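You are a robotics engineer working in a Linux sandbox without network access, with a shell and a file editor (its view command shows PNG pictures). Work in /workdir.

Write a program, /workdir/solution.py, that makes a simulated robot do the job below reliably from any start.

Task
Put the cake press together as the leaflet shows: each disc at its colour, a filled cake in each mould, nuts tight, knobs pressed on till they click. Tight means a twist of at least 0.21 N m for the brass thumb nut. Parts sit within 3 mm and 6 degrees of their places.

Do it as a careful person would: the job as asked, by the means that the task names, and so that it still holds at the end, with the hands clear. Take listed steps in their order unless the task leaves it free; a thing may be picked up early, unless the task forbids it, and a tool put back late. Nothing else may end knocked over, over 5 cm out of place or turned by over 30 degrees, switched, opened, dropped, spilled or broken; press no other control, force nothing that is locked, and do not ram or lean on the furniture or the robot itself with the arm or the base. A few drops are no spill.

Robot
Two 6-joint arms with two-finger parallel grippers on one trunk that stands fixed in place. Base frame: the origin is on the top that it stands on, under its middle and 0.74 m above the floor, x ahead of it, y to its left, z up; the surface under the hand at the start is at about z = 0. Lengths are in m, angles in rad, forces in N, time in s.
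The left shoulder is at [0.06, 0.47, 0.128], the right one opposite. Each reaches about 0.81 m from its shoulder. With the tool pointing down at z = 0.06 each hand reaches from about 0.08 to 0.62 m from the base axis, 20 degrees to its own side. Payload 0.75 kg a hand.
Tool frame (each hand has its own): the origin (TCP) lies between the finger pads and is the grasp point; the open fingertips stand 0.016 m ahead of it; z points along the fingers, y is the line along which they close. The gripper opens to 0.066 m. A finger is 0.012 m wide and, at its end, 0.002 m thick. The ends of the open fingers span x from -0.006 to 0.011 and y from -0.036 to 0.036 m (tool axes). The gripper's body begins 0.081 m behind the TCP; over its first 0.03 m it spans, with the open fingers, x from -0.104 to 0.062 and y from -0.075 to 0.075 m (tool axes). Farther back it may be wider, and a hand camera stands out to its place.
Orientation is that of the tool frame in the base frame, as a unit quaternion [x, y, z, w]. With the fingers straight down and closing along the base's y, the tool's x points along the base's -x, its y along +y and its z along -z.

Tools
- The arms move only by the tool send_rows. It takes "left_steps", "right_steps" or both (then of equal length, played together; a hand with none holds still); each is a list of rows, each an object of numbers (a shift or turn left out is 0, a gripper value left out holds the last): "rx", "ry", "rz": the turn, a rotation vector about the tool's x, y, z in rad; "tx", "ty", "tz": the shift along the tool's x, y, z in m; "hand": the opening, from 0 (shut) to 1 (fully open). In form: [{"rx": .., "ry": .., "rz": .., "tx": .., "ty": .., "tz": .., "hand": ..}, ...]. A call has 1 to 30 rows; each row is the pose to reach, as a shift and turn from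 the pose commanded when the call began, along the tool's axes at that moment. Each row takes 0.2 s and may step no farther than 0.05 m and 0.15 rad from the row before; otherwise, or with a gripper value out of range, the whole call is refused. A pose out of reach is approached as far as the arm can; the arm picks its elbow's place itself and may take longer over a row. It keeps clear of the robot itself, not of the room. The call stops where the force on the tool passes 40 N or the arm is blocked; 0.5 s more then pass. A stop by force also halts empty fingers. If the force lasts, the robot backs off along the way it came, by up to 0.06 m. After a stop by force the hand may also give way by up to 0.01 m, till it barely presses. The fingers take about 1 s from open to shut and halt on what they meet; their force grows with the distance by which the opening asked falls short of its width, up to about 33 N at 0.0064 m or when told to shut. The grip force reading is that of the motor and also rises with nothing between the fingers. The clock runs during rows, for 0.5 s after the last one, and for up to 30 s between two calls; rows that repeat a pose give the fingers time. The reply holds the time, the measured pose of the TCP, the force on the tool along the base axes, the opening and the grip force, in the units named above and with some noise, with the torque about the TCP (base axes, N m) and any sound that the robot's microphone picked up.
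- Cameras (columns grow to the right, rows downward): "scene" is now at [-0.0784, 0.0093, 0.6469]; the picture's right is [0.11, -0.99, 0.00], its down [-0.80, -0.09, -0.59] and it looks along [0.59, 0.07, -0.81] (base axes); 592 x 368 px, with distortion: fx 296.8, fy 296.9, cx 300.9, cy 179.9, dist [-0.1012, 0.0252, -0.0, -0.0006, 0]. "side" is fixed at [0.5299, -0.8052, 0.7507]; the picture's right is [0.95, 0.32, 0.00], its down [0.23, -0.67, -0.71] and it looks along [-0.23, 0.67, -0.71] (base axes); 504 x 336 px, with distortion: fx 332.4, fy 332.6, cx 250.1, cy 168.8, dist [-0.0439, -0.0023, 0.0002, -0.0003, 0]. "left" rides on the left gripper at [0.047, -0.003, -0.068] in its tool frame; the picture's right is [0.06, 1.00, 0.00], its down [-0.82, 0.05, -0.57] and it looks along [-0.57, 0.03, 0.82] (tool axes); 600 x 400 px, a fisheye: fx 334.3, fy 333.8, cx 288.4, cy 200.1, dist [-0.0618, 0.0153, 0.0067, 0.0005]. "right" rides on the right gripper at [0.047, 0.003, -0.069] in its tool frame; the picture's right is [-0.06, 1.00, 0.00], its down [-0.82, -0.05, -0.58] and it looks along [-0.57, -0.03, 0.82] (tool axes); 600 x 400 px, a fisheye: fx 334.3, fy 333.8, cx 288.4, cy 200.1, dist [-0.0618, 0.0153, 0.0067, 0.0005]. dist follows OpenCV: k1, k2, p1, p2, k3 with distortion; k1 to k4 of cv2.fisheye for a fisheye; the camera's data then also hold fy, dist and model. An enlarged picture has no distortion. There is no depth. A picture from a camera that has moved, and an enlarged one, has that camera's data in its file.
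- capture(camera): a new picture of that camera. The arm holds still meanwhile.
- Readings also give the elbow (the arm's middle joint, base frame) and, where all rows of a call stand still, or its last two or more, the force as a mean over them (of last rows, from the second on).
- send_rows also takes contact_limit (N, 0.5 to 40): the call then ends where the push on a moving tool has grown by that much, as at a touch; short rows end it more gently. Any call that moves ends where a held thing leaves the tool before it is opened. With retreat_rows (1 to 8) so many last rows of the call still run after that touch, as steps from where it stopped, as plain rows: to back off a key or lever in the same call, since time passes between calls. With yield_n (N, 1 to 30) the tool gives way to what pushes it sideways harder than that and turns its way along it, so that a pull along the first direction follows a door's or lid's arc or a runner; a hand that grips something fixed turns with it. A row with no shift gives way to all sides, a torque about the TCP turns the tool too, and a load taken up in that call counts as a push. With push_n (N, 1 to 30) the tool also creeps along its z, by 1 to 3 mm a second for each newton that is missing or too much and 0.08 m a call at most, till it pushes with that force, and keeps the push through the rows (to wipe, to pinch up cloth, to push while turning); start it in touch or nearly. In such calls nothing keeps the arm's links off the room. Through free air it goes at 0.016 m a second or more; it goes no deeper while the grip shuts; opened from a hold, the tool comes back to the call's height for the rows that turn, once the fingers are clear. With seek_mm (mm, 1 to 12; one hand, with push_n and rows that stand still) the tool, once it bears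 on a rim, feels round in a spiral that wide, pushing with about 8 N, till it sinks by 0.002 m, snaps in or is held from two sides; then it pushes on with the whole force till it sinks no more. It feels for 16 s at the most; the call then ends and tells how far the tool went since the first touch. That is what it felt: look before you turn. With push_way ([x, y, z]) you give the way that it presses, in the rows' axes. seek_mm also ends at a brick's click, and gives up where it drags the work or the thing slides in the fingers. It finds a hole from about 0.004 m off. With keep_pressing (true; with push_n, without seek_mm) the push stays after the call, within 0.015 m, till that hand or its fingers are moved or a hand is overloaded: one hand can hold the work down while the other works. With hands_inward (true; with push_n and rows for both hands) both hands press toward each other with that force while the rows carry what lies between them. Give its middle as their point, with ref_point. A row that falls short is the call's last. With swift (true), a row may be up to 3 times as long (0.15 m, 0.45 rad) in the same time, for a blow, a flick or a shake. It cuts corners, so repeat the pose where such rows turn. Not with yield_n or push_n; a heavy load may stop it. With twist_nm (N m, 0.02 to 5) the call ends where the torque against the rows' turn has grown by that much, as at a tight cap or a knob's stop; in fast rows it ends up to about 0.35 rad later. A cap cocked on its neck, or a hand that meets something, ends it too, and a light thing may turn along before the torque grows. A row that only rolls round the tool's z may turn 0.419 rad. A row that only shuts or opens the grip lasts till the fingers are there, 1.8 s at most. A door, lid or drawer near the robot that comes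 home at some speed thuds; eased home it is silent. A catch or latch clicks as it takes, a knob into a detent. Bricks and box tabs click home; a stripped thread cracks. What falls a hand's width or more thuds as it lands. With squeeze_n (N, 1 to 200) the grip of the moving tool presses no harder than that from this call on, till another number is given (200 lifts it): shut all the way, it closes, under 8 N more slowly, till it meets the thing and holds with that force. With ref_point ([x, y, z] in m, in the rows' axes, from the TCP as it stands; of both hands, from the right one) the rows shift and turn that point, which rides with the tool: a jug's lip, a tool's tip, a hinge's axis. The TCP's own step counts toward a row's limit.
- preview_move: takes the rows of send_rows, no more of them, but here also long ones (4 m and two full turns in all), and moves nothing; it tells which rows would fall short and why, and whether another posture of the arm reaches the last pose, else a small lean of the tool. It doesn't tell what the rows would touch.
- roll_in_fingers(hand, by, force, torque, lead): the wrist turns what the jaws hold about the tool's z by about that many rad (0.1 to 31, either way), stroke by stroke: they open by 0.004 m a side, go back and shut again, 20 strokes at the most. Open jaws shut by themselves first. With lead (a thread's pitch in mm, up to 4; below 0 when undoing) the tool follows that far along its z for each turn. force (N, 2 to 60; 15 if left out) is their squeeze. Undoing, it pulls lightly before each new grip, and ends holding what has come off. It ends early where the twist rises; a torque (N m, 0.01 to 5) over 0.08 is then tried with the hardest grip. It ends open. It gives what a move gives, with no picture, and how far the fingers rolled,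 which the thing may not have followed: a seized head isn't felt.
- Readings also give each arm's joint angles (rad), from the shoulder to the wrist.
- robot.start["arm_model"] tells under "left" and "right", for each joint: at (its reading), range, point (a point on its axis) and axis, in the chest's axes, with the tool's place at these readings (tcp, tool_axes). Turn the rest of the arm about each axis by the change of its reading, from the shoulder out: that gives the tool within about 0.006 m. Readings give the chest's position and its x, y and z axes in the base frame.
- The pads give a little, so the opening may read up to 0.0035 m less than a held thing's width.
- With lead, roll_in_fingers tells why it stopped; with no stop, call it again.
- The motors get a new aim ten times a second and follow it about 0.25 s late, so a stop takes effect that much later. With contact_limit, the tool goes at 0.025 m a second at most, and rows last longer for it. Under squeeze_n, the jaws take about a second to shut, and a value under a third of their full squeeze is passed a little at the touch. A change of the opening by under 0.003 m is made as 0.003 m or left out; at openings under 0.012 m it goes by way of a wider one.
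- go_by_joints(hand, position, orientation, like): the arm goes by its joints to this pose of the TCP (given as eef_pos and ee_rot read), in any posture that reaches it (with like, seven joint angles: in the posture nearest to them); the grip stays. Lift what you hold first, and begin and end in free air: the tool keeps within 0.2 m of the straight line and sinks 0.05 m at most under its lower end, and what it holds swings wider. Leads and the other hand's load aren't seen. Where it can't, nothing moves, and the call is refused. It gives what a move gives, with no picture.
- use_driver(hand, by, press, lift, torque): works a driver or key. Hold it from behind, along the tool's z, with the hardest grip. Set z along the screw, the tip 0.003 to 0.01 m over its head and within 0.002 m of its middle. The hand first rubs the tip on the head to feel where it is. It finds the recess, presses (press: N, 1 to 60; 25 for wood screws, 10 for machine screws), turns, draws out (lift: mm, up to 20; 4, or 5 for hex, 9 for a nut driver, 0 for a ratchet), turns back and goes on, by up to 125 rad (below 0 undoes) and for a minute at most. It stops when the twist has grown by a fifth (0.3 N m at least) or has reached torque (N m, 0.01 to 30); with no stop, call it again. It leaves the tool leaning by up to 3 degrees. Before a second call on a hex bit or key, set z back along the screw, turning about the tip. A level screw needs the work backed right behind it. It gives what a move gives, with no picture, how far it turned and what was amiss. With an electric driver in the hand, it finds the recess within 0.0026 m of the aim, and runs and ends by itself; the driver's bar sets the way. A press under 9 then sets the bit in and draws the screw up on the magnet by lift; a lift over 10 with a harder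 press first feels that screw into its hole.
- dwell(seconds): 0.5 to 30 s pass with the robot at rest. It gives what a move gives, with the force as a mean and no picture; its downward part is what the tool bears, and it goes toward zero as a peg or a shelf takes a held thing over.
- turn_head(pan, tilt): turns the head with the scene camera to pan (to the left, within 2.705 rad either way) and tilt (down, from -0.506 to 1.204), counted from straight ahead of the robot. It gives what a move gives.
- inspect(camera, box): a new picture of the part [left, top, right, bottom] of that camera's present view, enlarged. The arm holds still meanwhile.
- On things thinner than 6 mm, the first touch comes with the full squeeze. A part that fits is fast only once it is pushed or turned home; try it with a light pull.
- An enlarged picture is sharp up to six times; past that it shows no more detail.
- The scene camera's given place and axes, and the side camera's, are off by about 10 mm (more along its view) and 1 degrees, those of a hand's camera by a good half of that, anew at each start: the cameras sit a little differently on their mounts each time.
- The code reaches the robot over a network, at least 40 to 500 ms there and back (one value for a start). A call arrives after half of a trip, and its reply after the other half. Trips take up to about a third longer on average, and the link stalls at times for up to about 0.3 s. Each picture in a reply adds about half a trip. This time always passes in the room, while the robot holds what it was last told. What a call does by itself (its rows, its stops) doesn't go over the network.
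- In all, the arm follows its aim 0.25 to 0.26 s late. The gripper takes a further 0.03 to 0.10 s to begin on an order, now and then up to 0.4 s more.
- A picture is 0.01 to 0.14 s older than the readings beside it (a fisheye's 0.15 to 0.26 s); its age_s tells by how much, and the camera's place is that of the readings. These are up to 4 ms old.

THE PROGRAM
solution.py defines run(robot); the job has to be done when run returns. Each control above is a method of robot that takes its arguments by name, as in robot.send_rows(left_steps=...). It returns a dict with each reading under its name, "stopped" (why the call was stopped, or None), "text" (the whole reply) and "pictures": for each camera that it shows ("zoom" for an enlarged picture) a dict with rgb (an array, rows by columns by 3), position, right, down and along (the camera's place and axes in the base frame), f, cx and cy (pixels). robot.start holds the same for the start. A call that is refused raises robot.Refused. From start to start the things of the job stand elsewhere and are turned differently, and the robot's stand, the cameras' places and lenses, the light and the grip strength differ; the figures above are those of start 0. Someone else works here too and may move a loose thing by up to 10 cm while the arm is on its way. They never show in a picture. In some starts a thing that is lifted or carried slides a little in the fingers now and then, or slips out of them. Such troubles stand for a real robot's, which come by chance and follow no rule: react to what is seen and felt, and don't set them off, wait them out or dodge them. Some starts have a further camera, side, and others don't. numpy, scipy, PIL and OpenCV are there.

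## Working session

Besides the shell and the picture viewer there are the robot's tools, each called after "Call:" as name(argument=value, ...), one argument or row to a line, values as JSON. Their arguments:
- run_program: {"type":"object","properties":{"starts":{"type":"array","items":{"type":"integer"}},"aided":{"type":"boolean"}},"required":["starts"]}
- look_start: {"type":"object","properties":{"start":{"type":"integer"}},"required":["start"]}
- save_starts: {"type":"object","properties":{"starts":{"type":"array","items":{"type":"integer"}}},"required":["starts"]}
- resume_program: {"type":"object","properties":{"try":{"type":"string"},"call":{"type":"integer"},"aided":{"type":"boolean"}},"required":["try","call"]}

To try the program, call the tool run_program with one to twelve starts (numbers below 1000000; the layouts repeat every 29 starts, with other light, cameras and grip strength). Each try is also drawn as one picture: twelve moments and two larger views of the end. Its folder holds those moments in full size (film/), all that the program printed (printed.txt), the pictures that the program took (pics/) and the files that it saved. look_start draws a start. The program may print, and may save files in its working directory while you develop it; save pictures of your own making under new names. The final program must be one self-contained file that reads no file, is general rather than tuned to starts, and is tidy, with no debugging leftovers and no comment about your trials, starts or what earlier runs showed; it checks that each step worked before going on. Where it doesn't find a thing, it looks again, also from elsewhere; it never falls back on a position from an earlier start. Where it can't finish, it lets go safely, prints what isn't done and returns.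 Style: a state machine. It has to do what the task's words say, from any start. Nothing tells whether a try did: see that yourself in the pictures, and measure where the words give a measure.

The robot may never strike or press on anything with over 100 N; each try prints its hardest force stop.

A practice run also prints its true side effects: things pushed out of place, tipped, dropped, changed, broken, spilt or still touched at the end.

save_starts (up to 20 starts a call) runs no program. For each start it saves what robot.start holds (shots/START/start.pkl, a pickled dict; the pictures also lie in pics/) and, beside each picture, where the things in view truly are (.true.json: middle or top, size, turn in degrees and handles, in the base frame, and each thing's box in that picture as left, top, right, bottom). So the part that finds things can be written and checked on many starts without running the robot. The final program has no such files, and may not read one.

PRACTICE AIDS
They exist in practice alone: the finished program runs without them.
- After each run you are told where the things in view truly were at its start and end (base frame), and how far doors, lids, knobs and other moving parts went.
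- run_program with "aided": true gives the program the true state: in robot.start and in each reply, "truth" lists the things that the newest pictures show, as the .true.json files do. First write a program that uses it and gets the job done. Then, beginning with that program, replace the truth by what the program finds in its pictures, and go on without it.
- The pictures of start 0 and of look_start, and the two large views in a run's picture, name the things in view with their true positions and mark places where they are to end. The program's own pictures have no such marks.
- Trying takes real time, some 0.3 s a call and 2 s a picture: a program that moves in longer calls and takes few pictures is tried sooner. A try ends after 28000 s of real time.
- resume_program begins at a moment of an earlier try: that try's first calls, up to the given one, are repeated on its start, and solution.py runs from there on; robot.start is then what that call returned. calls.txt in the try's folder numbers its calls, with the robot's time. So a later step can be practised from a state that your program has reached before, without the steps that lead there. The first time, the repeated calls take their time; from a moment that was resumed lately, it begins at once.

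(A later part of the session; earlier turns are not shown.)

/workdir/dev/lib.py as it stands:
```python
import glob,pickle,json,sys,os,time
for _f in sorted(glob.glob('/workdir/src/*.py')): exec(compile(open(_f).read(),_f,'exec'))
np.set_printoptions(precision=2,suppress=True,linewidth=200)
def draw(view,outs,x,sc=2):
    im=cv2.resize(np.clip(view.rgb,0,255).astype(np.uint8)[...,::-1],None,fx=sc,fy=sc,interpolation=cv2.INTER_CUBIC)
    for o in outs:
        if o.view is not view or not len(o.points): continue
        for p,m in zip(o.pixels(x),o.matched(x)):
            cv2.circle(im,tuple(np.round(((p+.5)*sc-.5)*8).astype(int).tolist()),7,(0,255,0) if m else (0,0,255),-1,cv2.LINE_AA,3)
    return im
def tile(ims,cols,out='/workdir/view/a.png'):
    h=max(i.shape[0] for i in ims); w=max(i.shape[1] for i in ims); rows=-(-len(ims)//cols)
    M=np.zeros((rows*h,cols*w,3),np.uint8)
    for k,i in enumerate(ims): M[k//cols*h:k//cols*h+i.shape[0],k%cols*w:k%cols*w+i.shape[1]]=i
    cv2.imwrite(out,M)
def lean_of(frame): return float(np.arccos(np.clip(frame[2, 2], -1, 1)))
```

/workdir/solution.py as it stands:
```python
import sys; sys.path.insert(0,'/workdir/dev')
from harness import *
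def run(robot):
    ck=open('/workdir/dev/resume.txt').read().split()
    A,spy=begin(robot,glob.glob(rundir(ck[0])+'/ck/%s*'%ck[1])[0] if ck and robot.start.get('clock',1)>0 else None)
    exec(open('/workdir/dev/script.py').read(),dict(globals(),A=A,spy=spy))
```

Call:
resume_program(
  try="092_start209",
  call=469,
  aided=true,
)

```text
start 209: the program ran to its end; ended at 1385 s after 199 calls; force stops 0; side effects: none; picture: runs/096_start209/film.png
truly, at the start (base frame, m): red pattern disc middle [0.384, 0.263, 0.007], turned -73.0 degrees; tall ring mould middle [0.257, 0.416, 0.025], turned -167.0 degrees; filled cake middle [0.245, -0.415, 0.017], turned -100.0 degrees; plunger middle [0.285, -0.272, 0.057], turned -168.0 degrees; yellow pattern disc middle [0.445, 0.042, 0.007], turned 171.0 degrees; tall ring mould middle [0.385, 0.349, 0.025], turned -94.0 degrees; filled cake middle [0.319, -0.429, 0.017], turned -30.0 degrees; plunger middle [0.397, -0.247, 0.057], turned -56.0 degrees; green pattern disc middle [0.259, 0.267, 0.007], turned 93.0 degrees; tall ring mould middle [0.392, 0.451, 0.025], turned 168.0 degrees; filled cake middle [0.393, -0.442, 0.017], turned 40.0 degrees; plunger middle [0.536, -0.334, 0.057], turned -53.0 degrees; guide bar middle [0.139, -0.041, 0.006], turned 101.0 degrees; black knob middle [0.233, 0.198, 0.014], turned 57.0 degrees; black knob middle [0.06, 0.154, 0.014], turned 13.0 degrees; black knob middle [0.141, 0.246, 0.014], turned -7.0 degrees
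truly, at the end (base frame, m): tall ring mould middle [0.3, -0.117, 0.041], turned 136.0 degrees; filled cake middle [0.3, -0.035, 0.043], turned 118.0 degrees; plunger middle [0.285, -0.272, 0.057], turned -168.0 degrees; tall ring mould middle [0.3, 0.047, 0.041], turned -134.0 degrees; filled cake middle [0.299, 0.048, 0.043], turned 180.0 degrees; plunger middle [0.397, -0.247, 0.057], turned -56.0 degrees; green pattern disc middle [0.3, -0.117, 0.023], turned 44.0 degrees; tall ring mould middle [0.3, -0.036, 0.041], turned -44.0 degrees; filled cake middle [0.3, -0.117, 0.043], turned 94.0 degrees; plunger middle [0.536, -0.334, 0.057], turned -53.0 degrees; guide bar middle [0.139, -0.041, 0.006], turned 101.0 degrees; black knob middle [0.233, 0.198, 0.014], turned 57.0 degrees; black knob middle [0.06, 0.154, 0.014], turned 13.0 degrees; black knob middle [0.141, 0.246, 0.014], turned -7.0 degrees; brass thumb nut middle [0.208, -0.236, 0.009], turned -75.0 degrees; brass thumb nut middle [0.055, -0.301, 0.009], turned 149.0 degrees
Setback in VERIFY: the cake is not where it was put
```

```bash
cd /workdir && grep VERIFY_CAKE runs/096_start209/log.txt | head; ls /tmp/dev_runs | head -100; df -h /tmp /workdir
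```

```text
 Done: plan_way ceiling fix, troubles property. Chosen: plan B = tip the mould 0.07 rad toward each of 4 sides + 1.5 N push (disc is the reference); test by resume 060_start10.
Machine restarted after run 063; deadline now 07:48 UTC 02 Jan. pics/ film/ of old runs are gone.
063: rocking centres cakes to <=1 mm. Deleted old ck/ov pkl (16 GB; keep workspace small). 064 = self-contained (src_064) unaided 145-156
  VERIFY_CAKE #595 t=1242 cpu=0.6 part-goal [-0.6 1.7 -0.0] tilt 0.0 TRUE [-0.4 1.9 0.0] tilt 0
  VERIFY_CAKE #614 t=1279 cpu=0.6 part-goal [0.1 -0.1 0.0] tilt 0.0 TRUE [0.6 -0.1 0.0] tilt 0
  VERIFY_CAKE #649 t=1348 cpu=0.6 part-goal [-1.1 -2.4 -0.0] tilt 0.0 TRUE [-0.4 -3.1 0.0] tilt 0
  VERIFY_CAKE #667 t=1384 cpu=0.7 part-goal [-0.3 -0.5 0.0] tilt 0.0 TRUE [0.6 -0.1 0.0] tilt 0
066_start169_1798824296
066_start170_1798824285
066_start171_1798824285
066_start172_1798824285
066_start173_1798824272
066_start174_1798824283
066_start175_1798824295
066_start176_1798824274
066_start177_1798824274
066_start178_1798824294
066_start179_1798824273
066_start180_1798824297
067_start173_1798827553
068_start173_1798827967
069_start173_1798828050
070_start170_1798829562
071_start170_1798831221
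072_start170_1798832765
073_start170_1798833199
074_start170_1798833757
075_start170_1798834136
076_start170_1798834764
077_start170_1798835072
078_start170_1798835801
079_start173_1798837087
080_start181_1798837877
080_start182_1798837865
080_start183_1798837876
080_start184_1798837865
080_start185_1798837864
080_start186_1798837877
080_start187_1798837854
080_start188_1798837854
080_start189_1798837854
080_start190_1798837875
080_start191_1798837854
080_start192_1798837865
081_start184_1798842556
082_start184_1798843552
083_start184_1798843782
085_start197_1798848860
085_start200_1798848860
087_start0_1798855674
088_start0_1798855712
089_start197_1798857795
090_start200_1798859041
092_start205_1798863682
092_start209_1798863682
093_start209_1798867237
094_start209_1798867983
095_start209_1798868156
096_start209_1798868599
Filesystem      Size  Used Avail Use% Mounted on
/dev/vda        252G   33G   49G  41% /
/dev/vda        252G   33G   49G  41% /
```

```bash
cd /tmp/dev_runs && rm -rf 066_* 067_* 068_* 069_* 070_* 071_* 072_* 073_* 074_* 075_* 076_* 077_* 078_* 079_* 080_* 081_* 082_* 083_* ; cd /workdir/dev && cp script.py script_check_mould.py && cat script.py && echo "go(A,spy)" > script.py && : > resume.txt && python build.py && cp ../solution.py solution_097.py && cd .. && cp -r src src_097 && wc -l solution.py && du -sh /workdir /tmp/dev_runs
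```

```text
A.unchecked={0,1,2}; A.state=State.CHECK_MOULD
go(A,spy,lambda A: (CAKE,2) in A.bench.seated or A.setbacks[A.job]>=6 or spy.n>750)
2604 lines
2604 solution.py
3.4G	/workdir
4.4G	/tmp/dev_runs
```

Call:
run_program(
  starts=[217,218,219,220,221,222,223,224,225,226,227,228],
)

```text
start 217: the program ran to its end; ended at 2380 s after 1174 calls; force stops 0; side effects: none; picture: runs/097_start217/film.png
truly, at the start (base frame, m): red pattern disc middle [0.41, 0.218, 0.007], turned -55.0 degrees; tall ring mould middle [0.317, 0.428, 0.025], turned 170.0 degrees; filled cake middle [0.267, -0.314, 0.017], turned -100.0 degrees; plunger middle [0.057, -0.253, 0.057], turned -93.0 degrees; yellow pattern disc middle [0.539, 0.314, 0.007], turned -112.0 degrees; tall ring mould middle [0.395, 0.542, 0.025], turned -169.0 degrees; filled cake middle [0.341, -0.328, 0.017], turned -30.0 degrees; plunger middle [0.369, -0.207, 0.057], turned -86.0 degrees; green pattern disc middle [0.295, 0.296, 0.007], turned 110.0 degrees; tall ring mould middle [0.516, 0.398, 0.025], turned 89.0 degrees; filled cake middle [0.415, -0.342, 0.017], turned 40.0 degrees; plunger middle [0.429, -0.083, 0.057], turned 114.0 degrees; guide bar middle [0.208, 0.065, 0.006], turned -90.0 degrees; black knob middle [0.148, 0.199, 0.014], turned -115.0 degrees; black knob middle [0.09, 0.337, 0.014], turned -64.0 degrees; black knob middle [0.213, 0.387, 0.014], turned 172.0 degrees
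truly, at the end (base frame, m): red pattern disc middle [0.301, 0.147, 0.023], turned -63.0 degrees; tall ring mould middle [0.3, 0.147, 0.041], turned 121.0 degrees; filled cake middle [0.3, 0.065, 0.043], turned -76.0 degrees; plunger middle [0.3, -0.018, 0.113], turned -121.0 degrees; yellow pattern disc middle [0.301, 0.065, 0.023], turned -81.0 degrees; tall ring mould middle [0.3, -0.017, 0.041], turned 124.0 degrees; filled cake middle [0.301, -0.017, 0.043], turned 6.0 degrees; plunger middle [0.3, 0.146, 0.113], turned -27.0 degrees; green pattern disc middle [0.3, -0.017, 0.023], turned 64.0 degrees; tall ring mould middle [0.3, 0.065, 0.041], turned 40.0 degrees; filled cake middle [0.301, 0.147, 0.043], turned -97.0 degrees; plunger middle [0.3, 0.065, 0.113], turned 165.0 degrees; guide bar middle [0.301, 0.065, 0.108], turned -90.0 degrees; black knob middle [0.3, 0.146, 0.171], turned -65.0 degrees; black knob middle [0.3, -0.018, 0.171], turned -113.0 degrees; black knob middle [0.3, 0.065, 0.171], turned 170.0 degrees
Setback in CARRY: the right arm was stopped: stopped in row 7 (right hand): the held thing left the tool; the commanded pose is now the measured one

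start 218: the program ran to its end; ended at 2218 s after 1094 calls; force stops 0; side effects: none; picture: runs/097_start218/film.png
truly, at the start (base frame, m): red pattern disc middle [0.397, 0.206, 0.007], turned -142.0 degrees; tall ring mould middle [0.296, 0.283, 0.025], turned 134.0 degrees; filled cake middle [0.304, -0.491, 0.017], turned -59.0 degrees; plunger middle [0.597, -0.302, 0.057], turned 1.0 degrees; yellow pattern disc middle [0.418, 0.063, 0.007], turned -30.0 degrees; tall ring mould middle [0.394, 0.307, 0.025], turned -103.0 degrees; filled cake middle [0.369, -0.452, 0.017], turned 11.0 degrees; plunger middle [0.422, -0.155, 0.057], turned -99.0 degrees; green pattern disc middle [0.302, 0.19, 0.007], turned -47.0 degrees; tall ring mould middle [0.538, 0.287, 0.025], turned -115.0 degrees; filled cake middle [0.433, -0.414, 0.017], turned 81.0 degrees; plunger middle [0.358, -0.29, 0.057], turned -79.0 degrees; guide bar middle [0.14, -0.006, 0.006], turned -99.0 degrees; black knob middle [0.046, 0.157, 0.014], turned 156.0 degrees; black knob middle [0.104, 0.291, 0.014], turned 22.0 degrees; black knob middle [0.183, 0.341, 0.014], turned -34.0 degrees
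truly, at the end (base frame, m): red pattern disc middle [0.3, 0.047, 0.023], turned -155.0 degrees; tall ring mould middle [0.3, -0.035, 0.041], turned -35.0 degrees; filled cake middle [0.3, -0.117, 0.043], turned 17.0 degrees; plunger middle [0.299, -0.116, 0.113], turned -148.0 degrees; yellow pattern disc middle [0.3, -0.036, 0.023], turned -38.0 degrees; tall ring mould middle [0.3, -0.117, 0.041], turned -152.0 degrees; filled cake middle [0.299, -0.036, 0.043], turned 78.0 degrees; plunger middle [0.3, 0.046, 0.113], turned -69.0 degrees; green pattern disc middle [0.299, -0.118, 0.023], turned -17.0 degrees; tall ring mould middle [0.299, 0.046, 0.041], turned -155.0 degrees; filled cake middle [0.299, 0.047, 0.043], turned 131.0 degrees; plunger middle [0.299, -0.034, 0.113], turned -49.0 degrees; guide bar middle [0.3, -0.035, 0.108], turned -90.0 degrees; black knob middle [0.3, 0.046, 0.171], turned -145.0 degrees; black knob middle [0.299, -0.116, 0.171], turned -45.0 degrees; black knob middle [0.299, -0.034, 0.171], turned -109.0 degrees

start 219: the program ran to its end; ended at 2157 s after 1147 calls; force stops 0; side effects: none; picture: runs/097_start219/film.png
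truly, at the start (base frame, m): red pattern disc middle [0.21, 0.137, 0.007], turned 95.0 degrees; tall ring mould middle [0.184, 0.347, 0.025], turned 32.0 degrees; filled cake middle [0.281, -0.485, 0.017], turned -80.0 degrees; plunger middle [0.382, -0.168, 0.057], turned -143.0 degrees; yellow pattern disc middle [0.334, 0.193, 0.007], turned -120.0 degrees; tall ring mould middle [0.281, 0.327, 0.025], turned -145.0 degrees; filled cake middle [0.355, -0.473, 0.017], turned -10.0 degrees; plunger middle [0.345, 0.06, 0.057], turned -113.0 degrees; green pattern disc middle [0.238, 0.225, 0.007], turned 49.0 degrees; tall ring mould middle [0.451, 0.294, 0.025], turned 140.0 degrees; filled cake middle [0.429, -0.46, 0.017], turned 60.0 degrees; plunger middle [0.076, -0.326, 0.057], turned -172.0 degrees; guide bar middle [0.152, -0.075, 0.006], turned -94.0 degrees; black knob middle [0.048, 0.095, 0.014], turned 132.0 degrees; black knob middle [0.026, 0.176, 0.014], turned 38.0 degrees; black knob middle [0.064, 0.276, 0.014], turned -96.0 degrees
truly, at the end (base frame, m): red pattern disc middle [0.25, -0.003, 0.023], turned -70.0 degrees; tall ring mould middle [0.25, -0.167, 0.041], turned -58.0 degrees; filled cake middle [0.25, -0.166, 0.043], turned -11.0 degrees; plunger middle [0.25, -0.002, 0.113], turned -114.0 degrees; yellow pattern disc middle [0.25, -0.085, 0.023], turned -150.0 degrees; tall ring mould middle [0.25, -0.003, 0.041], turned -175.0 degrees; filled cake middle [0.25, -0.085, 0.043], turned 52.0 degrees; plunger middle [0.25, -0.167, 0.113], turned -163.0 degrees; green pattern disc middle [0.25, -0.166, 0.023], turned 77.0 degrees; tall ring mould middle [0.25, -0.085, 0.041], turned 90.0 degrees; filled cake middle [0.25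, -0.003, 0.043], turned 133.0 degrees; plunger middle [0.251, -0.085, 0.113], turned 158.0 degrees; guide bar middle [0.251, -0.085, 0.108], turned -90.0 degrees; black knob middle [0.251, -0.085, 0.171], turned 52.0 degrees; black knob middle [0.25, -0.167, 0.171], turned -11.0 degrees; black knob middle [0.25, -0.002, 0.171], turned 43.0 degrees

start 220: the program ran to its end; ended at 1957 s after 1039 calls; force stops 0; side effects: none; picture: runs/097_start220/film.png
truly, at the start (base frame, m): red pattern disc middle [0.38, 0.146, 0.007], turned -67.0 degrees; tall ring mould middle [0.267, 0.316, 0.025], turned -127.0 degrees; filled cake middle [0.234, -0.44, 0.017], turned -106.0 degrees; plunger middle [0.207, -0.295, 0.057], turned 84.0 degrees; yellow pattern disc middle [0.531, 0.187, 0.007], turned -109.0 degrees; tall ring mould middle [0.344, 0.45, 0.025], turned 55.0 degrees; filled cake middle [0.306, -0.46, 0.017], turned -36.0 degrees; plunger middle [0.411, -0.275, 0.057], turned 7.0 degrees; green pattern disc middle [0.267, 0.202, 0.007], turned 152.0 degrees; tall ring mould middle [0.454, 0.316, 0.025], turned 168.0 degrees; filled cake middle [0.378, -0.481, 0.017], turned 34.0 degrees; plunger middle [0.384, -0.188, 0.057], turned -170.0 degrees; guide bar middle [0.207, -0.028, 0.006], turned -90.0 degrees; black knob middle [0.109, 0.13, 0.014], turned 129.0 degrees; black knob middle [0.167, 0.195, 0.014], turned -5.0 degrees; black knob middle [0.155, 0.283, 0.014], turned 112.0 degrees
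truly, at the end (base frame, m): red pattern disc middle [0.299, 0.047, 0.023], turned -96.0 degrees; tall ring mould middle [0.3, -0.035, 0.041], turned -7.0 degrees; filled cake middle [0.3, -0.035, 0.043], turned -52.0 degrees; plunger middle [0.3, -0.035, 0.113], turned 94.0 degrees; tall ring mould middle [0.301, -0.117, 0.041], turned -45.0 degrees; filled cake middle [0.3, -0.117, 0.043], turned 26.0 degrees; plunger middle [0.3, 0.046, 0.113], turned 47.0 degrees; green pattern disc middle [0.3, -0.117, 0.023], turned 82.0 degrees; tall ring mould middle [0.3, 0.046, 0.041], turned 128.0 degrees; filled cake middle [0.3, 0.047, 0.043], turned 102.0 degrees; plunger middle [0.3, -0.117, 0.113], turned -149.0 degrees; guide bar middle [0.3, -0.036, 0.108], turned -90.0 degrees; black knob middle [0.3, -0.117, 0.171], turned 69.0 degrees; black knob middle [0.3, 0.046, 0.171], turned 35.0 degrees; black knob middle [0.3, -0.035, 0.171], turned 46.0 degrees; brass thumb nut middle [0.3, 0.103, 0.123], turned 40.0 degrees

start 221: the program ran to its end; ended at 2379 s after 1205 calls; force stops 0; side effects: none; picture: runs/097_start221/film.png
truly, at the start (base frame, m): red pattern disc middle [0.312, 0.223, 0.007], turned -96.0 degrees; tall ring mould middle [0.301, 0.393, 0.025], turned 167.0 degrees; filled cake middle [0.221, -0.429, 0.017], turned -89.0 degrees; plunger middle [0.101, -0.339, 0.057], turned -52.0 degrees; yellow pattern disc middle [0.388, 0.109, 0.007], turned -4.0 degrees; tall ring mould middle [0.299, 0.311, 0.025], turned -90.0 degrees; filled cake middle [0.296, -0.427, 0.017], turned -19.0 degrees; plunger middle [0.387, -0.119, 0.057], turned -82.0 degrees; green pattern disc middle [0.205, 0.221, 0.007],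 turned -114.0 degrees; tall ring mould middle [0.417, 0.362, 0.025], turned -93.0 degrees; filled cake middle [0.371, -0.426, 0.017], turned 51.0 degrees; plunger middle [0.35, -0.271, 0.057], turned 155.0 degrees; guide bar middle [0.123, -0.009, 0.006], turned -96.0 degrees; black knob middle [-0.012, 0.124, 0.014], turned -41.0 degrees; black knob middle [0.185, 0.298, 0.014], turned 180.0 degrees; black knob middle [-0.061, 0.243, 0.014], turned -8.0 degrees
truly, at the end (base frame, m): red pattern disc middle [0.25, 0.046, 0.023], turned 14.0 degrees; tall ring mould middle [0.25, -0.035, 0.041], turned 118.0 degrees; plunger middle [0.25, -0.118, 0.113], turned -63.0 degrees; yellow pattern disc middle [0.251, -0.035, 0.023], turned -24.0 degrees; tall ring mould middle [0.251, 0.046, 0.041], turned -122.0 degrees; filled cake middle [0.25, 0.047, 0.043], turned 45.0 degrees; plunger middle [0.251, 0.047, 0.113], turned -63.0 degrees; green pattern disc middle [0.25, -0.117, 0.023], turned -124.0 degrees; tall ring mould middle [0.25, -0.118, 0.041], turned 167.0 degrees; filled cake middle [0.251, -0.035, 0.043], turned 108.0 degrees; plunger middle [0.249, -0.035, 0.113], turned -165.0 degrees; guide bar middle [0.25, -0.035, 0.108], turned -90.0 degrees; black knob middle [0.25, -0.118, 0.171], turned -70.0 degrees; black knob middle [0.249, -0.035, 0.171], turned -60.0 degrees; black knob middle [0.251, 0.047, 0.171], turned 96.0 degrees; brass thumb nut middle [0.25, 0.103, 0.123], turned -121.0 degrees
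Setback in APPROACH: the disc is not where it was

start 222: the program ran to its end; ended at 2127 s after 1101 calls; force stops 0; side effects: none; picture: runs/097_start222/film.png
truly, at the start (base frame, m): red pattern disc middle [0.415, 0.21, 0.007], turned 40.0 degrees; tall ring mould middle [0.277, 0.383, 0.025], turned 21.0 degrees; filled cake middle [0.232, -0.46, 0.017], turned -88.0 degrees; plunger middle [0.43, -0.041, 0.057], turned -138.0 degrees; yellow pattern disc middle [0.408, 0.077, 0.007], turned 127.0 degrees; tall ring mould middle [0.272, 0.292, 0.025], turned -106.0 degrees; filled cake middle [0.307, -0.457, 0.017], turned -18.0 degrees; plunger middle [0.11, -0.327, 0.057], turned -1.0 degrees; green pattern disc middle [0.328, 0.2, 0.007], turned -146.0 degrees; tall ring mould middle [0.449, 0.315, 0.025], turned -38.0 degrees; filled cake middle [0.382, -0.454, 0.017], turned 52.0 degrees; plunger middle [0.407, -0.217, 0.057], turned 179.0 degrees; guide bar middle [0.097, 0.05, 0.006], turned -84.0 degrees; black knob middle [0.211, 0.215, 0.014], turned 90.0 degrees; black knob middle [0.07, 0.262, 0.014], turned -163.0 degrees; black knob middle [0.155, 0.271, 0.014], turned 167.0 degrees
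truly, at the end (base frame, m): red pattern disc middle [0.3, 0.048, 0.023], turned 30.0 degrees; tall ring mould middle [0.3, -0.116, 0.041], turned -50.0 degrees; filled cake middle [0.3, -0.117, 0.043], turned -21.0 degrees; plunger middle [0.301, -0.116, 0.113], turned -128.0 degrees; yellow pattern disc middle [0.301, -0.035, 0.023], turned 117.0 degrees; tall ring mould middle [0.3, 0.047, 0.041], turned -126.0 degrees; filled cake middle [0.301, -0.035, 0.043], turned 40.0 degrees; plunger middle [0.301, -0.034, 0.113], turned -11.0 degrees; green pattern disc middle [0.3, -0.117, 0.023], turned 161.0 degrees; tall ring mould middle [0.301, -0.035, 0.041], turned 132.0 degrees; filled cake middle [0.3, 0.048, 0.043], turned 115.0 degrees; plunger middle [0.299, 0.046, 0.113], turned -161.0 degrees; guide bar middle [0.301, -0.035, 0.108], turned 90.0 degrees; black knob middle [0.301, -0.116, 0.171], turned 32.0 degrees; black knob middle [0.301, -0.034, 0.171], turned 156.0 degrees; black knob middle [0.299, 0.046, 0.171], turned -165.0 degrees

start 223: the program ran to its end; ended at 2241 s after 1116 calls; force stops 0; side effects: none; picture: runs/097_start223/film.png
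truly, at the start (base frame, m): red pattern disc middle [0.388, 0.285, 0.007], turned 10.0 degrees; tall ring mould middle [0.359, 0.514, 0.025], turned 132.0 degrees; filled cake middle [0.274, -0.336, 0.017], turned -101.0 degrees; plunger middle [0.565, -0.296, 0.057], turned 50.0 degrees; yellow pattern disc middle [0.425, 0.186, 0.007], turned -19.0 degrees; tall ring mould middle [0.367, 0.373, 0.025], turned -88.0 degrees; filled cake middle [0.347, -0.35, 0.017], turned -31.0 degrees; plunger middle [0.217, -0.188, 0.057], turned -67.0 degrees; green pattern disc middle [0.282, 0.297, 0.007], turned 77.0 degrees; tall ring mould middle [0.638, 0.388, 0.025], turned 5.0 degrees; filled cake middle [0.421, -0.365, 0.017], turned 39.0 degrees; plunger middle [0.557, -0.201, 0.057], turned 108.0 degrees; guide bar middle [0.422, -0.037, 0.006], turned -89.0 degrees; black knob middle [0.211, 0.298, 0.014], turned -121.0 degrees; black knob middle [0.13, 0.288, 0.014], turned -79.0 degrees; black knob middle [0.227, 0.445, 0.014], turned -85.0 degrees
truly, at the end (base frame, m): red pattern disc middle [0.301, 0.147, 0.023], turned -10.0 degrees; tall ring mould middle [0.3, 0.147, 0.041], turned 62.0 degrees; filled cake middle [0.3, 0.147, 0.043], turned 115.0 degrees; plunger middle [0.299, 0.064, 0.113], turned 120.0 degrees; yellow pattern disc middle [0.3, 0.065, 0.023], turned -37.0 degrees; tall ring mould middle [0.299, 0.064, 0.041], turned -127.0 degrees; filled cake middle [0.3, 0.065, 0.043], turned 10.0 degrees; plunger middle [0.301, 0.146, 0.113], turned -15.0 degrees; green pattern disc middle [0.3, -0.016, 0.023], turned 28.0 degrees; tall ring mould middle [0.3, -0.017, 0.041], turned -26.0 degrees; filled cake middle [0.301, -0.017, 0.043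], turned 67.0 degrees; plunger middle [0.3, -0.017, 0.113], turned 165.0 degrees; guide bar middle [0.3, 0.065, 0.108], turned -90.0 degrees; black knob middle [0.3, -0.017, 0.171], turned 128.0 degrees; black knob middle [0.299, 0.064, 0.171], turned -42.0 degrees; black knob middle [0.301, 0.146, 0.171], turned -96.0 degrees
Setback in APPROACH: the mould is not where it was
Setback in APPROACH: the plunger is not where it was

start 224: the program ran to its end; ended at 2366 s after 1167 calls; force stops 0; side effects: none; picture: runs/097_start224/film.png
truly, at the start (base frame, m): red pattern disc middle [0.281, 0.292, 0.007], turned -97.0 degrees; tall ring mould middle [0.169, 0.365, 0.025], turned -61.0 degrees; filled cake middle [0.293, -0.527, 0.017], turned -73.0 degrees; plunger middle [0.034, -0.312, 0.057], turned 112.0 degrees; yellow pattern disc middle [0.371, 0.236, 0.007], turned -31.0 degrees; tall ring mould middle [0.444, 0.385, 0.025], turned 166.0 degrees; filled cake middle [0.364, -0.505, 0.017], turned -3.0 degrees; plunger middle [0.451, -0.165, 0.057], turned -90.0 degrees; green pattern disc middle [0.351, 0.129, 0.007], turned -103.0 degrees; tall ring mould middle [0.53, 0.281, 0.025], turned 140.0 degrees; filled cake middle [0.436, -0.483, 0.017], turned 67.0 degrees; plunger middle [0.44, -0.028, 0.057], turned 180.0 degrees; guide bar middle [0.148, -0.06, 0.006], turned -70.0 degrees; black knob middle [0.246, 0.127, 0.014], turned -76.0 degrees; black knob middle [0.183, 0.135, 0.014], turned -126.0 degrees; black knob middle [0.039, 0.215, 0.014], turned -112.0 degrees
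truly, at the end (base frame, m): red pattern disc middle [0.301, -0.003, 0.023], turned 34.0 degrees; tall ring mould middle [0.301, -0.167, 0.041], turned -101.0 degrees; filled cake middle [0.3, -0.085, 0.043], turned 5.0 degrees; plunger middle [0.299, -0.084, 0.113], turned 72.0 degrees; yellow pattern disc middle [0.3, -0.085, 0.023], turned -62.0 degrees; tall ring mould middle [0.3, -0.084, 0.041], turned 96.0 degrees; filled cake middle [0.3, -0.168, 0.043], turned 57.0 degrees; plunger middle [0.3, -0.003, 0.113], turned -62.0 degrees; green pattern disc middle [0.3, -0.167, 0.023], turned -123.0 degrees; tall ring mould middle [0.3, -0.004, 0.041], turned 99.0 degrees; filled cake middle [0.301, -0.003, 0.043], turned 134.0 degrees; plunger middle [0.301, -0.166, 0.113], turned 10.0 degrees; guide bar middle [0.3, -0.085, 0.108], turned -90.0 degrees; black knob middle [0.301, -0.166, 0.171], turned -29.0 degrees; black knob middle [0.3, -0.003, 0.171], turned -2.0 degrees; black knob middle [0.299, -0.084, 0.171], turned -150.0 degrees
Setback in PRESS: the knob did not click

start 225: the program ran to its end; ended at 2356 s after 1090 calls; force stops 0; side effects: none; picture: runs/097_start225/film.png
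truly, at the start (base frame, m): red pattern disc middle [0.404, 0.202, 0.007], turned -111.0 degrees; tall ring mould middle [0.337, 0.393, 0.025], turned 175.0 degrees; filled cake middle [0.278, -0.442, 0.017], turned -63.0 degrees; plunger middle [0.403, 0.072, 0.057], turned -32.0 degrees; yellow pattern disc middle [0.454, 0.303, 0.007], turned 58.0 degrees; tall ring mould middle [0.355, 0.295, 0.025], turned -117.0 degrees; filled cake middle [0.345, -0.408, 0.017], turned 7.0 degrees; plunger middle [0.398, -0.24, 0.057], turned -41.0 degrees; green pattern disc middle [0.234, 0.177, 0.007], turned -167.0 degrees; tall ring mould middle [0.499, 0.395, 0.025], turned -131.0 degrees; filled cake middle [0.411, -0.374, 0.017], turned 77.0 degrees; plunger middle [0.408, -0.076, 0.057], turned -82.0 degrees; guide bar middle [0.195, -0.044, 0.006], turned -86.0 degrees; black knob middle [0.117, 0.035, 0.014], turned -5.0 degrees; black knob middle [0.092, 0.214, 0.014], turned 130.0 degrees; black knob middle [0.313, 0.186, 0.014], turned 70.0 degrees
truly, at the end (base frame, m): red pattern disc middle [0.3, 0.047, 0.023], turned 22.0 degrees; tall ring mould middle [0.3, -0.117, 0.041], turned 84.0 degrees; filled cake middle [0.3, -0.035, 0.043], turned -13.0 degrees; plunger middle [0.301, 0.047, 0.113], turned -42.0 degrees; yellow pattern disc middle [0.299, -0.035, 0.023], turned 21.0 degrees; tall ring mould middle [0.3, 0.046, 0.041], turned -143.0 degrees; filled cake middle [0.3, 0.048, 0.043], turned 73.0 degrees; plunger middle [0.3, -0.035, 0.113], turned -12.0 degrees; green pattern disc middle [0.3, -0.118, 0.023], turned -171.0 degrees; tall ring mould middle [0.3, -0.035, 0.041], turned -82.0 degrees; filled cake middle [0.3, -0.117, 0.043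], turned 109.0 degrees; plunger middle [0.3, -0.116, 0.113], turned -83.0 degrees; guide bar middle [0.3, -0.035, 0.108], turned -90.0 degrees; black knob middle [0.3, -0.035, 0.171], turned -46.0 degrees; black knob middle [0.301, 0.047, 0.171], turned -178.0 degrees; black knob middle [0.3, -0.116, 0.171], turned -9.0 degrees

start 226: the program ran to its end; ended at 2111 s after 1093 calls; force stops 0; side effects: none; picture: runs/097_start226/film.png
truly, at the start (base frame, m): red pattern disc middle [0.324, 0.206, 0.007], turned 163.0 degrees; tall ring mould middle [0.222, 0.417, 0.025], turned -89.0 degrees; filled cake middle [0.215, -0.351, 0.017], turned -91.0 degrees; plunger middle [0.133, -0.228, 0.057], turned 43.0 degrees; yellow pattern disc middle [0.406, 0.21, 0.007], turned -162.0 degrees; tall ring mould middle [0.374, 0.306, 0.025], turned -76.0 degrees; filled cake middle [0.29, -0.353, 0.017], turned -21.0 degrees; plunger middle [0.233, -0.226, 0.057], turned -109.0 degrees; green pattern disc middle [0.288, 0.309, 0.007], turned -126.0 degrees; tall ring mould middle [0.528, 0.316, 0.025], turned 23.0 degrees; filled cake middle [0.365, -0.354, 0.017], turned 49.0 degrees; plunger middle [0.419, -0.235, 0.057], turned -20.0 degrees; guide bar middle [0.377, -0.025, 0.006], turned -99.0 degrees; black knob middle [0.112, 0.215, 0.014], turned 42.0 degrees; black knob middle [0.059, 0.304, 0.014], turned -89.0 degrees; black knob middle [0.187, 0.354, 0.014], turned -87.0 degrees
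truly, at the end (base frame, m): red pattern disc middle [0.25, 0.097, 0.023], turned 123.0 degrees; tall ring mould middle [0.25, 0.097, 0.041], turned -129.0 degrees; filled cake middle [0.25, 0.015, 0.043], turned -62.0 degrees; plunger middle [0.25, 0.015, 0.113], turned 42.0 degrees; yellow pattern disc middle [0.249, 0.015, 0.023], turned 169.0 degrees; tall ring mould middle [0.25, -0.067, 0.041], turned -115.0 degrees; filled cake middle [0.25, -0.067, 0.043], turned 16.0 degrees; plunger middle [0.25, -0.067, 0.113], turned -98.0 degrees; green pattern disc middle [0.25, -0.066, 0.023], turned -146.0 degrees; tall ring mould middle [0.25, 0.015, 0.041], turned -26.0 degrees; filled cake middle [0.25, 0.097, 0.043], turned 99.0 degrees; plunger middle [0.251, 0.097, 0.113], turned 54.0 degrees; guide bar middle [0.25, 0.014, 0.108], turned -90.0 degrees; black knob middle [0.251, 0.097, 0.171], turned 112.0 degrees; black knob middle [0.25, -0.067, 0.171], turned -119.0 degrees; black knob middle [0.25, 0.015, 0.171], turned -27.0 degrees
Setback in TIGHTEN: the nut is not tight yet

start 227: the program ran to its end; ended at 2274 s after 1110 calls; force stops 0; side effects: none; picture: runs/097_start227/film.png
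truly, at the start (base frame, m): red pattern disc middle [0.367, 0.31, 0.007], turned 30.0 degrees; tall ring mould middle [0.284, 0.435, 0.025], turned -69.0 degrees; filled cake middle [0.408, -0.277, 0.017], turned -124.0 degrees; plunger middle [0.419, 0.024, 0.057], turned 57.0 degrees; yellow pattern disc middle [0.438, 0.184, 0.007], turned 91.0 degrees; tall ring mould middle [0.372, 0.413, 0.025], turned -86.0 degrees; filled cake middle [0.47, -0.32, 0.017], turned -54.0 degrees; plunger middle [0.126, -0.308, 0.057], turned 80.0 degrees; green pattern disc middle [0.247, 0.353, 0.007], turned -97.0 degrees; tall ring mould middle [0.536, 0.346, 0.025], turned -96.0 degrees; filled cake middle [0.532, -0.362, 0.017], turned 16.0 degrees; plunger middle [0.424, -0.096, 0.057], turned -22.0 degrees; guide bar middle [0.208, 0.065, 0.006], turned -90.0 degrees; black knob middle [0.21, 0.257, 0.014], turned -90.0 degrees; black knob middle [0.081, 0.176, 0.014], turned -170.0 degrees; black knob middle [0.07, 0.304, 0.014], turned 89.0 degrees
truly, at the end (base frame, m): red pattern disc middle [0.3, 0.147, 0.023], turned 15.0 degrees; tall ring mould middle [0.3, 0.146, 0.041], turned -117.0 degrees; filled cake middle [0.301, -0.017, 0.043], turned -94.0 degrees; plunger middle [0.3, 0.147, 0.113], turned 58.0 degrees; yellow pattern disc middle [0.3, 0.064, 0.023], turned 74.0 degrees; tall ring mould middle [0.3, 0.064, 0.041], turned -136.0 degrees; filled cake middle [0.3, 0.064, 0.043], turned 12.0 degrees; plunger middle [0.3, 0.065, 0.113], turned 109.0 degrees; green pattern disc middle [0.301, -0.018, 0.023], turned -115.0 degrees; tall ring mould middle [0.3, -0.017, 0.041], turned -147.0 degrees; filled cake middle [0.3, 0.147, 0.043], turned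 76.0 degrees; plunger middle [0.3, -0.017, 0.113], turned -15.0 degrees; guide bar middle [0.301, 0.064, 0.108], turned -90.0 degrees; black knob middle [0.3, -0.017, 0.171], turned 131.0 degrees; black knob middle [0.3, 0.147, 0.171], turned -97.0 degrees; black knob middle [0.3, 0.065, 0.171], turned 159.0 degrees
Setback in APPROACH: the mould is not where it was
Setback in CARRY: the bar is not in the fingers as it was
Setback in CARRY: the bar is not in the fingers as it was

start 228: the program ran to its end; ended at 1820 s after 973 calls; force stops 0; side effects: none; picture: runs/097_start228/film.png
truly, at the start (base frame, m): red pattern disc middle [0.375, 0.375, 0.007], turned -65.0 degrees; tall ring mould middle [0.285, 0.484, 0.025], turned 4.0 degrees; filled cake middle [0.283, -0.291, 0.017], turned -92.0 degrees; plunger middle [0.06, 0.096, 0.057], turned 83.0 degrees; yellow pattern disc middle [0.549, 0.3, 0.007], turned 170.0 degrees; tall ring mould middle [0.376, 0.468, 0.025], turned 160.0 degrees; filled cake middle [0.358, -0.294, 0.017], turned -22.0 degrees; plunger middle [0.389, -0.119, 0.057], turned -163.0 degrees; green pattern disc middle [0.246, 0.313, 0.007], turned 93.0 degrees; tall ring mould middle [0.55, 0.451, 0.025], turned 136.0 degrees; filled cake middle [0.433, -0.297, 0.017], turned 48.0 degrees; plunger middle [0.398, -0.007, 0.057], turned 116.0 degrees; guide bar middle [0.21, 0.059, 0.006], turned -89.0 degrees; black knob middle [0.082, 0.289, 0.014], turned 88.0 degrees; black knob middle [0.006, 0.286, 0.014], turned -85.0 degrees; black knob middle [0.217, 0.42, 0.014], turned -161.0 degrees
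truly, at the end (base frame, m): red pattern disc middle [0.3, 0.147, 0.023], turned -81.0 degrees; tall ring mould middle [0.3, -0.017, 0.041], turned -56.0 degrees; filled cake middle [0.3, 0.147, 0.043], turned 121.0 degrees; plunger middle [0.299, 0.147, 0.113], turned 125.0 degrees; yellow pattern disc middle [0.3, 0.066, 0.023], turned 40.0 degrees; tall ring mould middle [0.3, 0.147, 0.041], turned 99.0 degrees; filled cake middle [0.3, 0.065, 0.043], turned 19.0 degrees; plunger middle [0.3, -0.016, 0.113], turned -152.0 degrees; green pattern disc middle [0.3, -0.017, 0.023], turned 47.0 degrees; tall ring mould middle [0.3, 0.065, 0.041], turned 77.0 degrees; filled cake middle [0.3, -0.018, 0.043], turned 81.0 degrees; plunger middle [0.3, 0.065, 0.113], turned 105.0 degrees; guide bar middle [0.3, 0.065, 0.108], turned -90.0 degrees; black knob middle [0.3, 0.065, 0.171], turned 125.0 degrees; black knob middle [0.299, 0.147, 0.171], turned 4.0 degrees; black knob middle [0.3, -0.016, 0.171], turned 16.0 degrees
```

```bash
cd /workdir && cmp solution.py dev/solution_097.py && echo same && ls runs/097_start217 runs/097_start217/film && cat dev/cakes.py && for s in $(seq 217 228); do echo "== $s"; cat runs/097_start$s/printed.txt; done
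```

```text
same
runs/097_start217:
calls.txt
film
film.png
pics
printed.txt
solution.py

runs/097_start217/film:
00_0s.png
01_79s.png
02_143s.png
03_225s.png
04_352s.png
05_539s.png
06_832s.png
07_1034s.png
08_1277s.png
09_1578s.png
10_1946s.png
11_2380s.png
"""cakes.py RUN start:x,y ...: last hand picture of each cake in its mould (self-contained runs)"""
from lib import *
import re
ims=[]
for a in sys.argv[2:]:
    s,xy=a.split(':'); px,py=[float(v)*MM for v in xy.split(',')]; d='/workdir/runs/%s_start%s'%(sys.argv[1],s)
    fs=sorted([f for f in glob.glob(d+'/pics/*.json') if re.search(r'\d+_(left|right).json',f)],key=lambda f:int(os.path.basename(f).split('_')[0]))
    got={}
    for f in fs:
        j=json.load(open(f)); e=np.array(j['position'])
        for i,y in enumerate(STATIONS):
            c=np.array([px,py+y*MM,0.056]); w=c-e
            if not(0.125<-w[2]<0.175 and length(w[:2])<0.1): continue
            j['rgb']=cv2.imread(f[:-4]+'png')[...,::-1]; v=View(j); p=v.project(c)
            if not(abs(p[0]-288)<90 and 60<p[1]<360): continue
            x,yy=np.int32(p); patch=v.rgb[yy-12:yy+12,x-12:x+12].reshape(-1,3); col=np.median(patch,0)*v.gain
            if hue_gap(col,PASTRY)<0.12 and col.max()>0.2 and col[2]<0.72*col[1]:
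                im=np.pad(j['rgb'],((100,100),(100,100),(0,0)))[yy:yy+200,x:x+200][...,::-1].copy()
                cv2.putText(im,'%s %d #%s'%(s,i,os.path.basename(f).split('_')[0]),(3,14),0,.45,(0,255,255),1); got[i]=im
    ims+=[got.get(i,np.zeros((200,200,3),np.uint8)) for i in range(3)]
tile(ims,6)
== 217
Setback in CARRY: the right arm was stopped: stopped in row 7 (right hand): the held thing left the tool; the commanded pose is now the measured one
== 218
== 219
== 220
== 221
Setback in APPROACH: the disc is not where it was
== 222
== 223
Setback in APPROACH: the mould is not where it was
Setback in APPROACH: the plunger is not where it was
== 224
Setback in PRESS: the knob did not click
== 225
== 226
Setback in TIGHTEN: the nut is not tight yet
== 227
Setback in APPROACH: the mould is not where it was
Setback in CARRY: the bar is not in the fingers as it was
Setback in CARRY: the bar is not in the fingers as it was
== 228
```

```bash
cd /workdir/dev && python cakes.py 097 217:300,65 218:300,-35 219:250,-85 220:300,-35 221:250,-35 222:300,-35 223:300,65 224:300,-85 225:300,-35 226:250,15 227:300,65 228:300,65 && ls -la ../view/a.png view/a.png 2>/dev/null
```

```text
-rw-r--r-- 1 agent agent 2090843 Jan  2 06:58 ../view/a.png
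```

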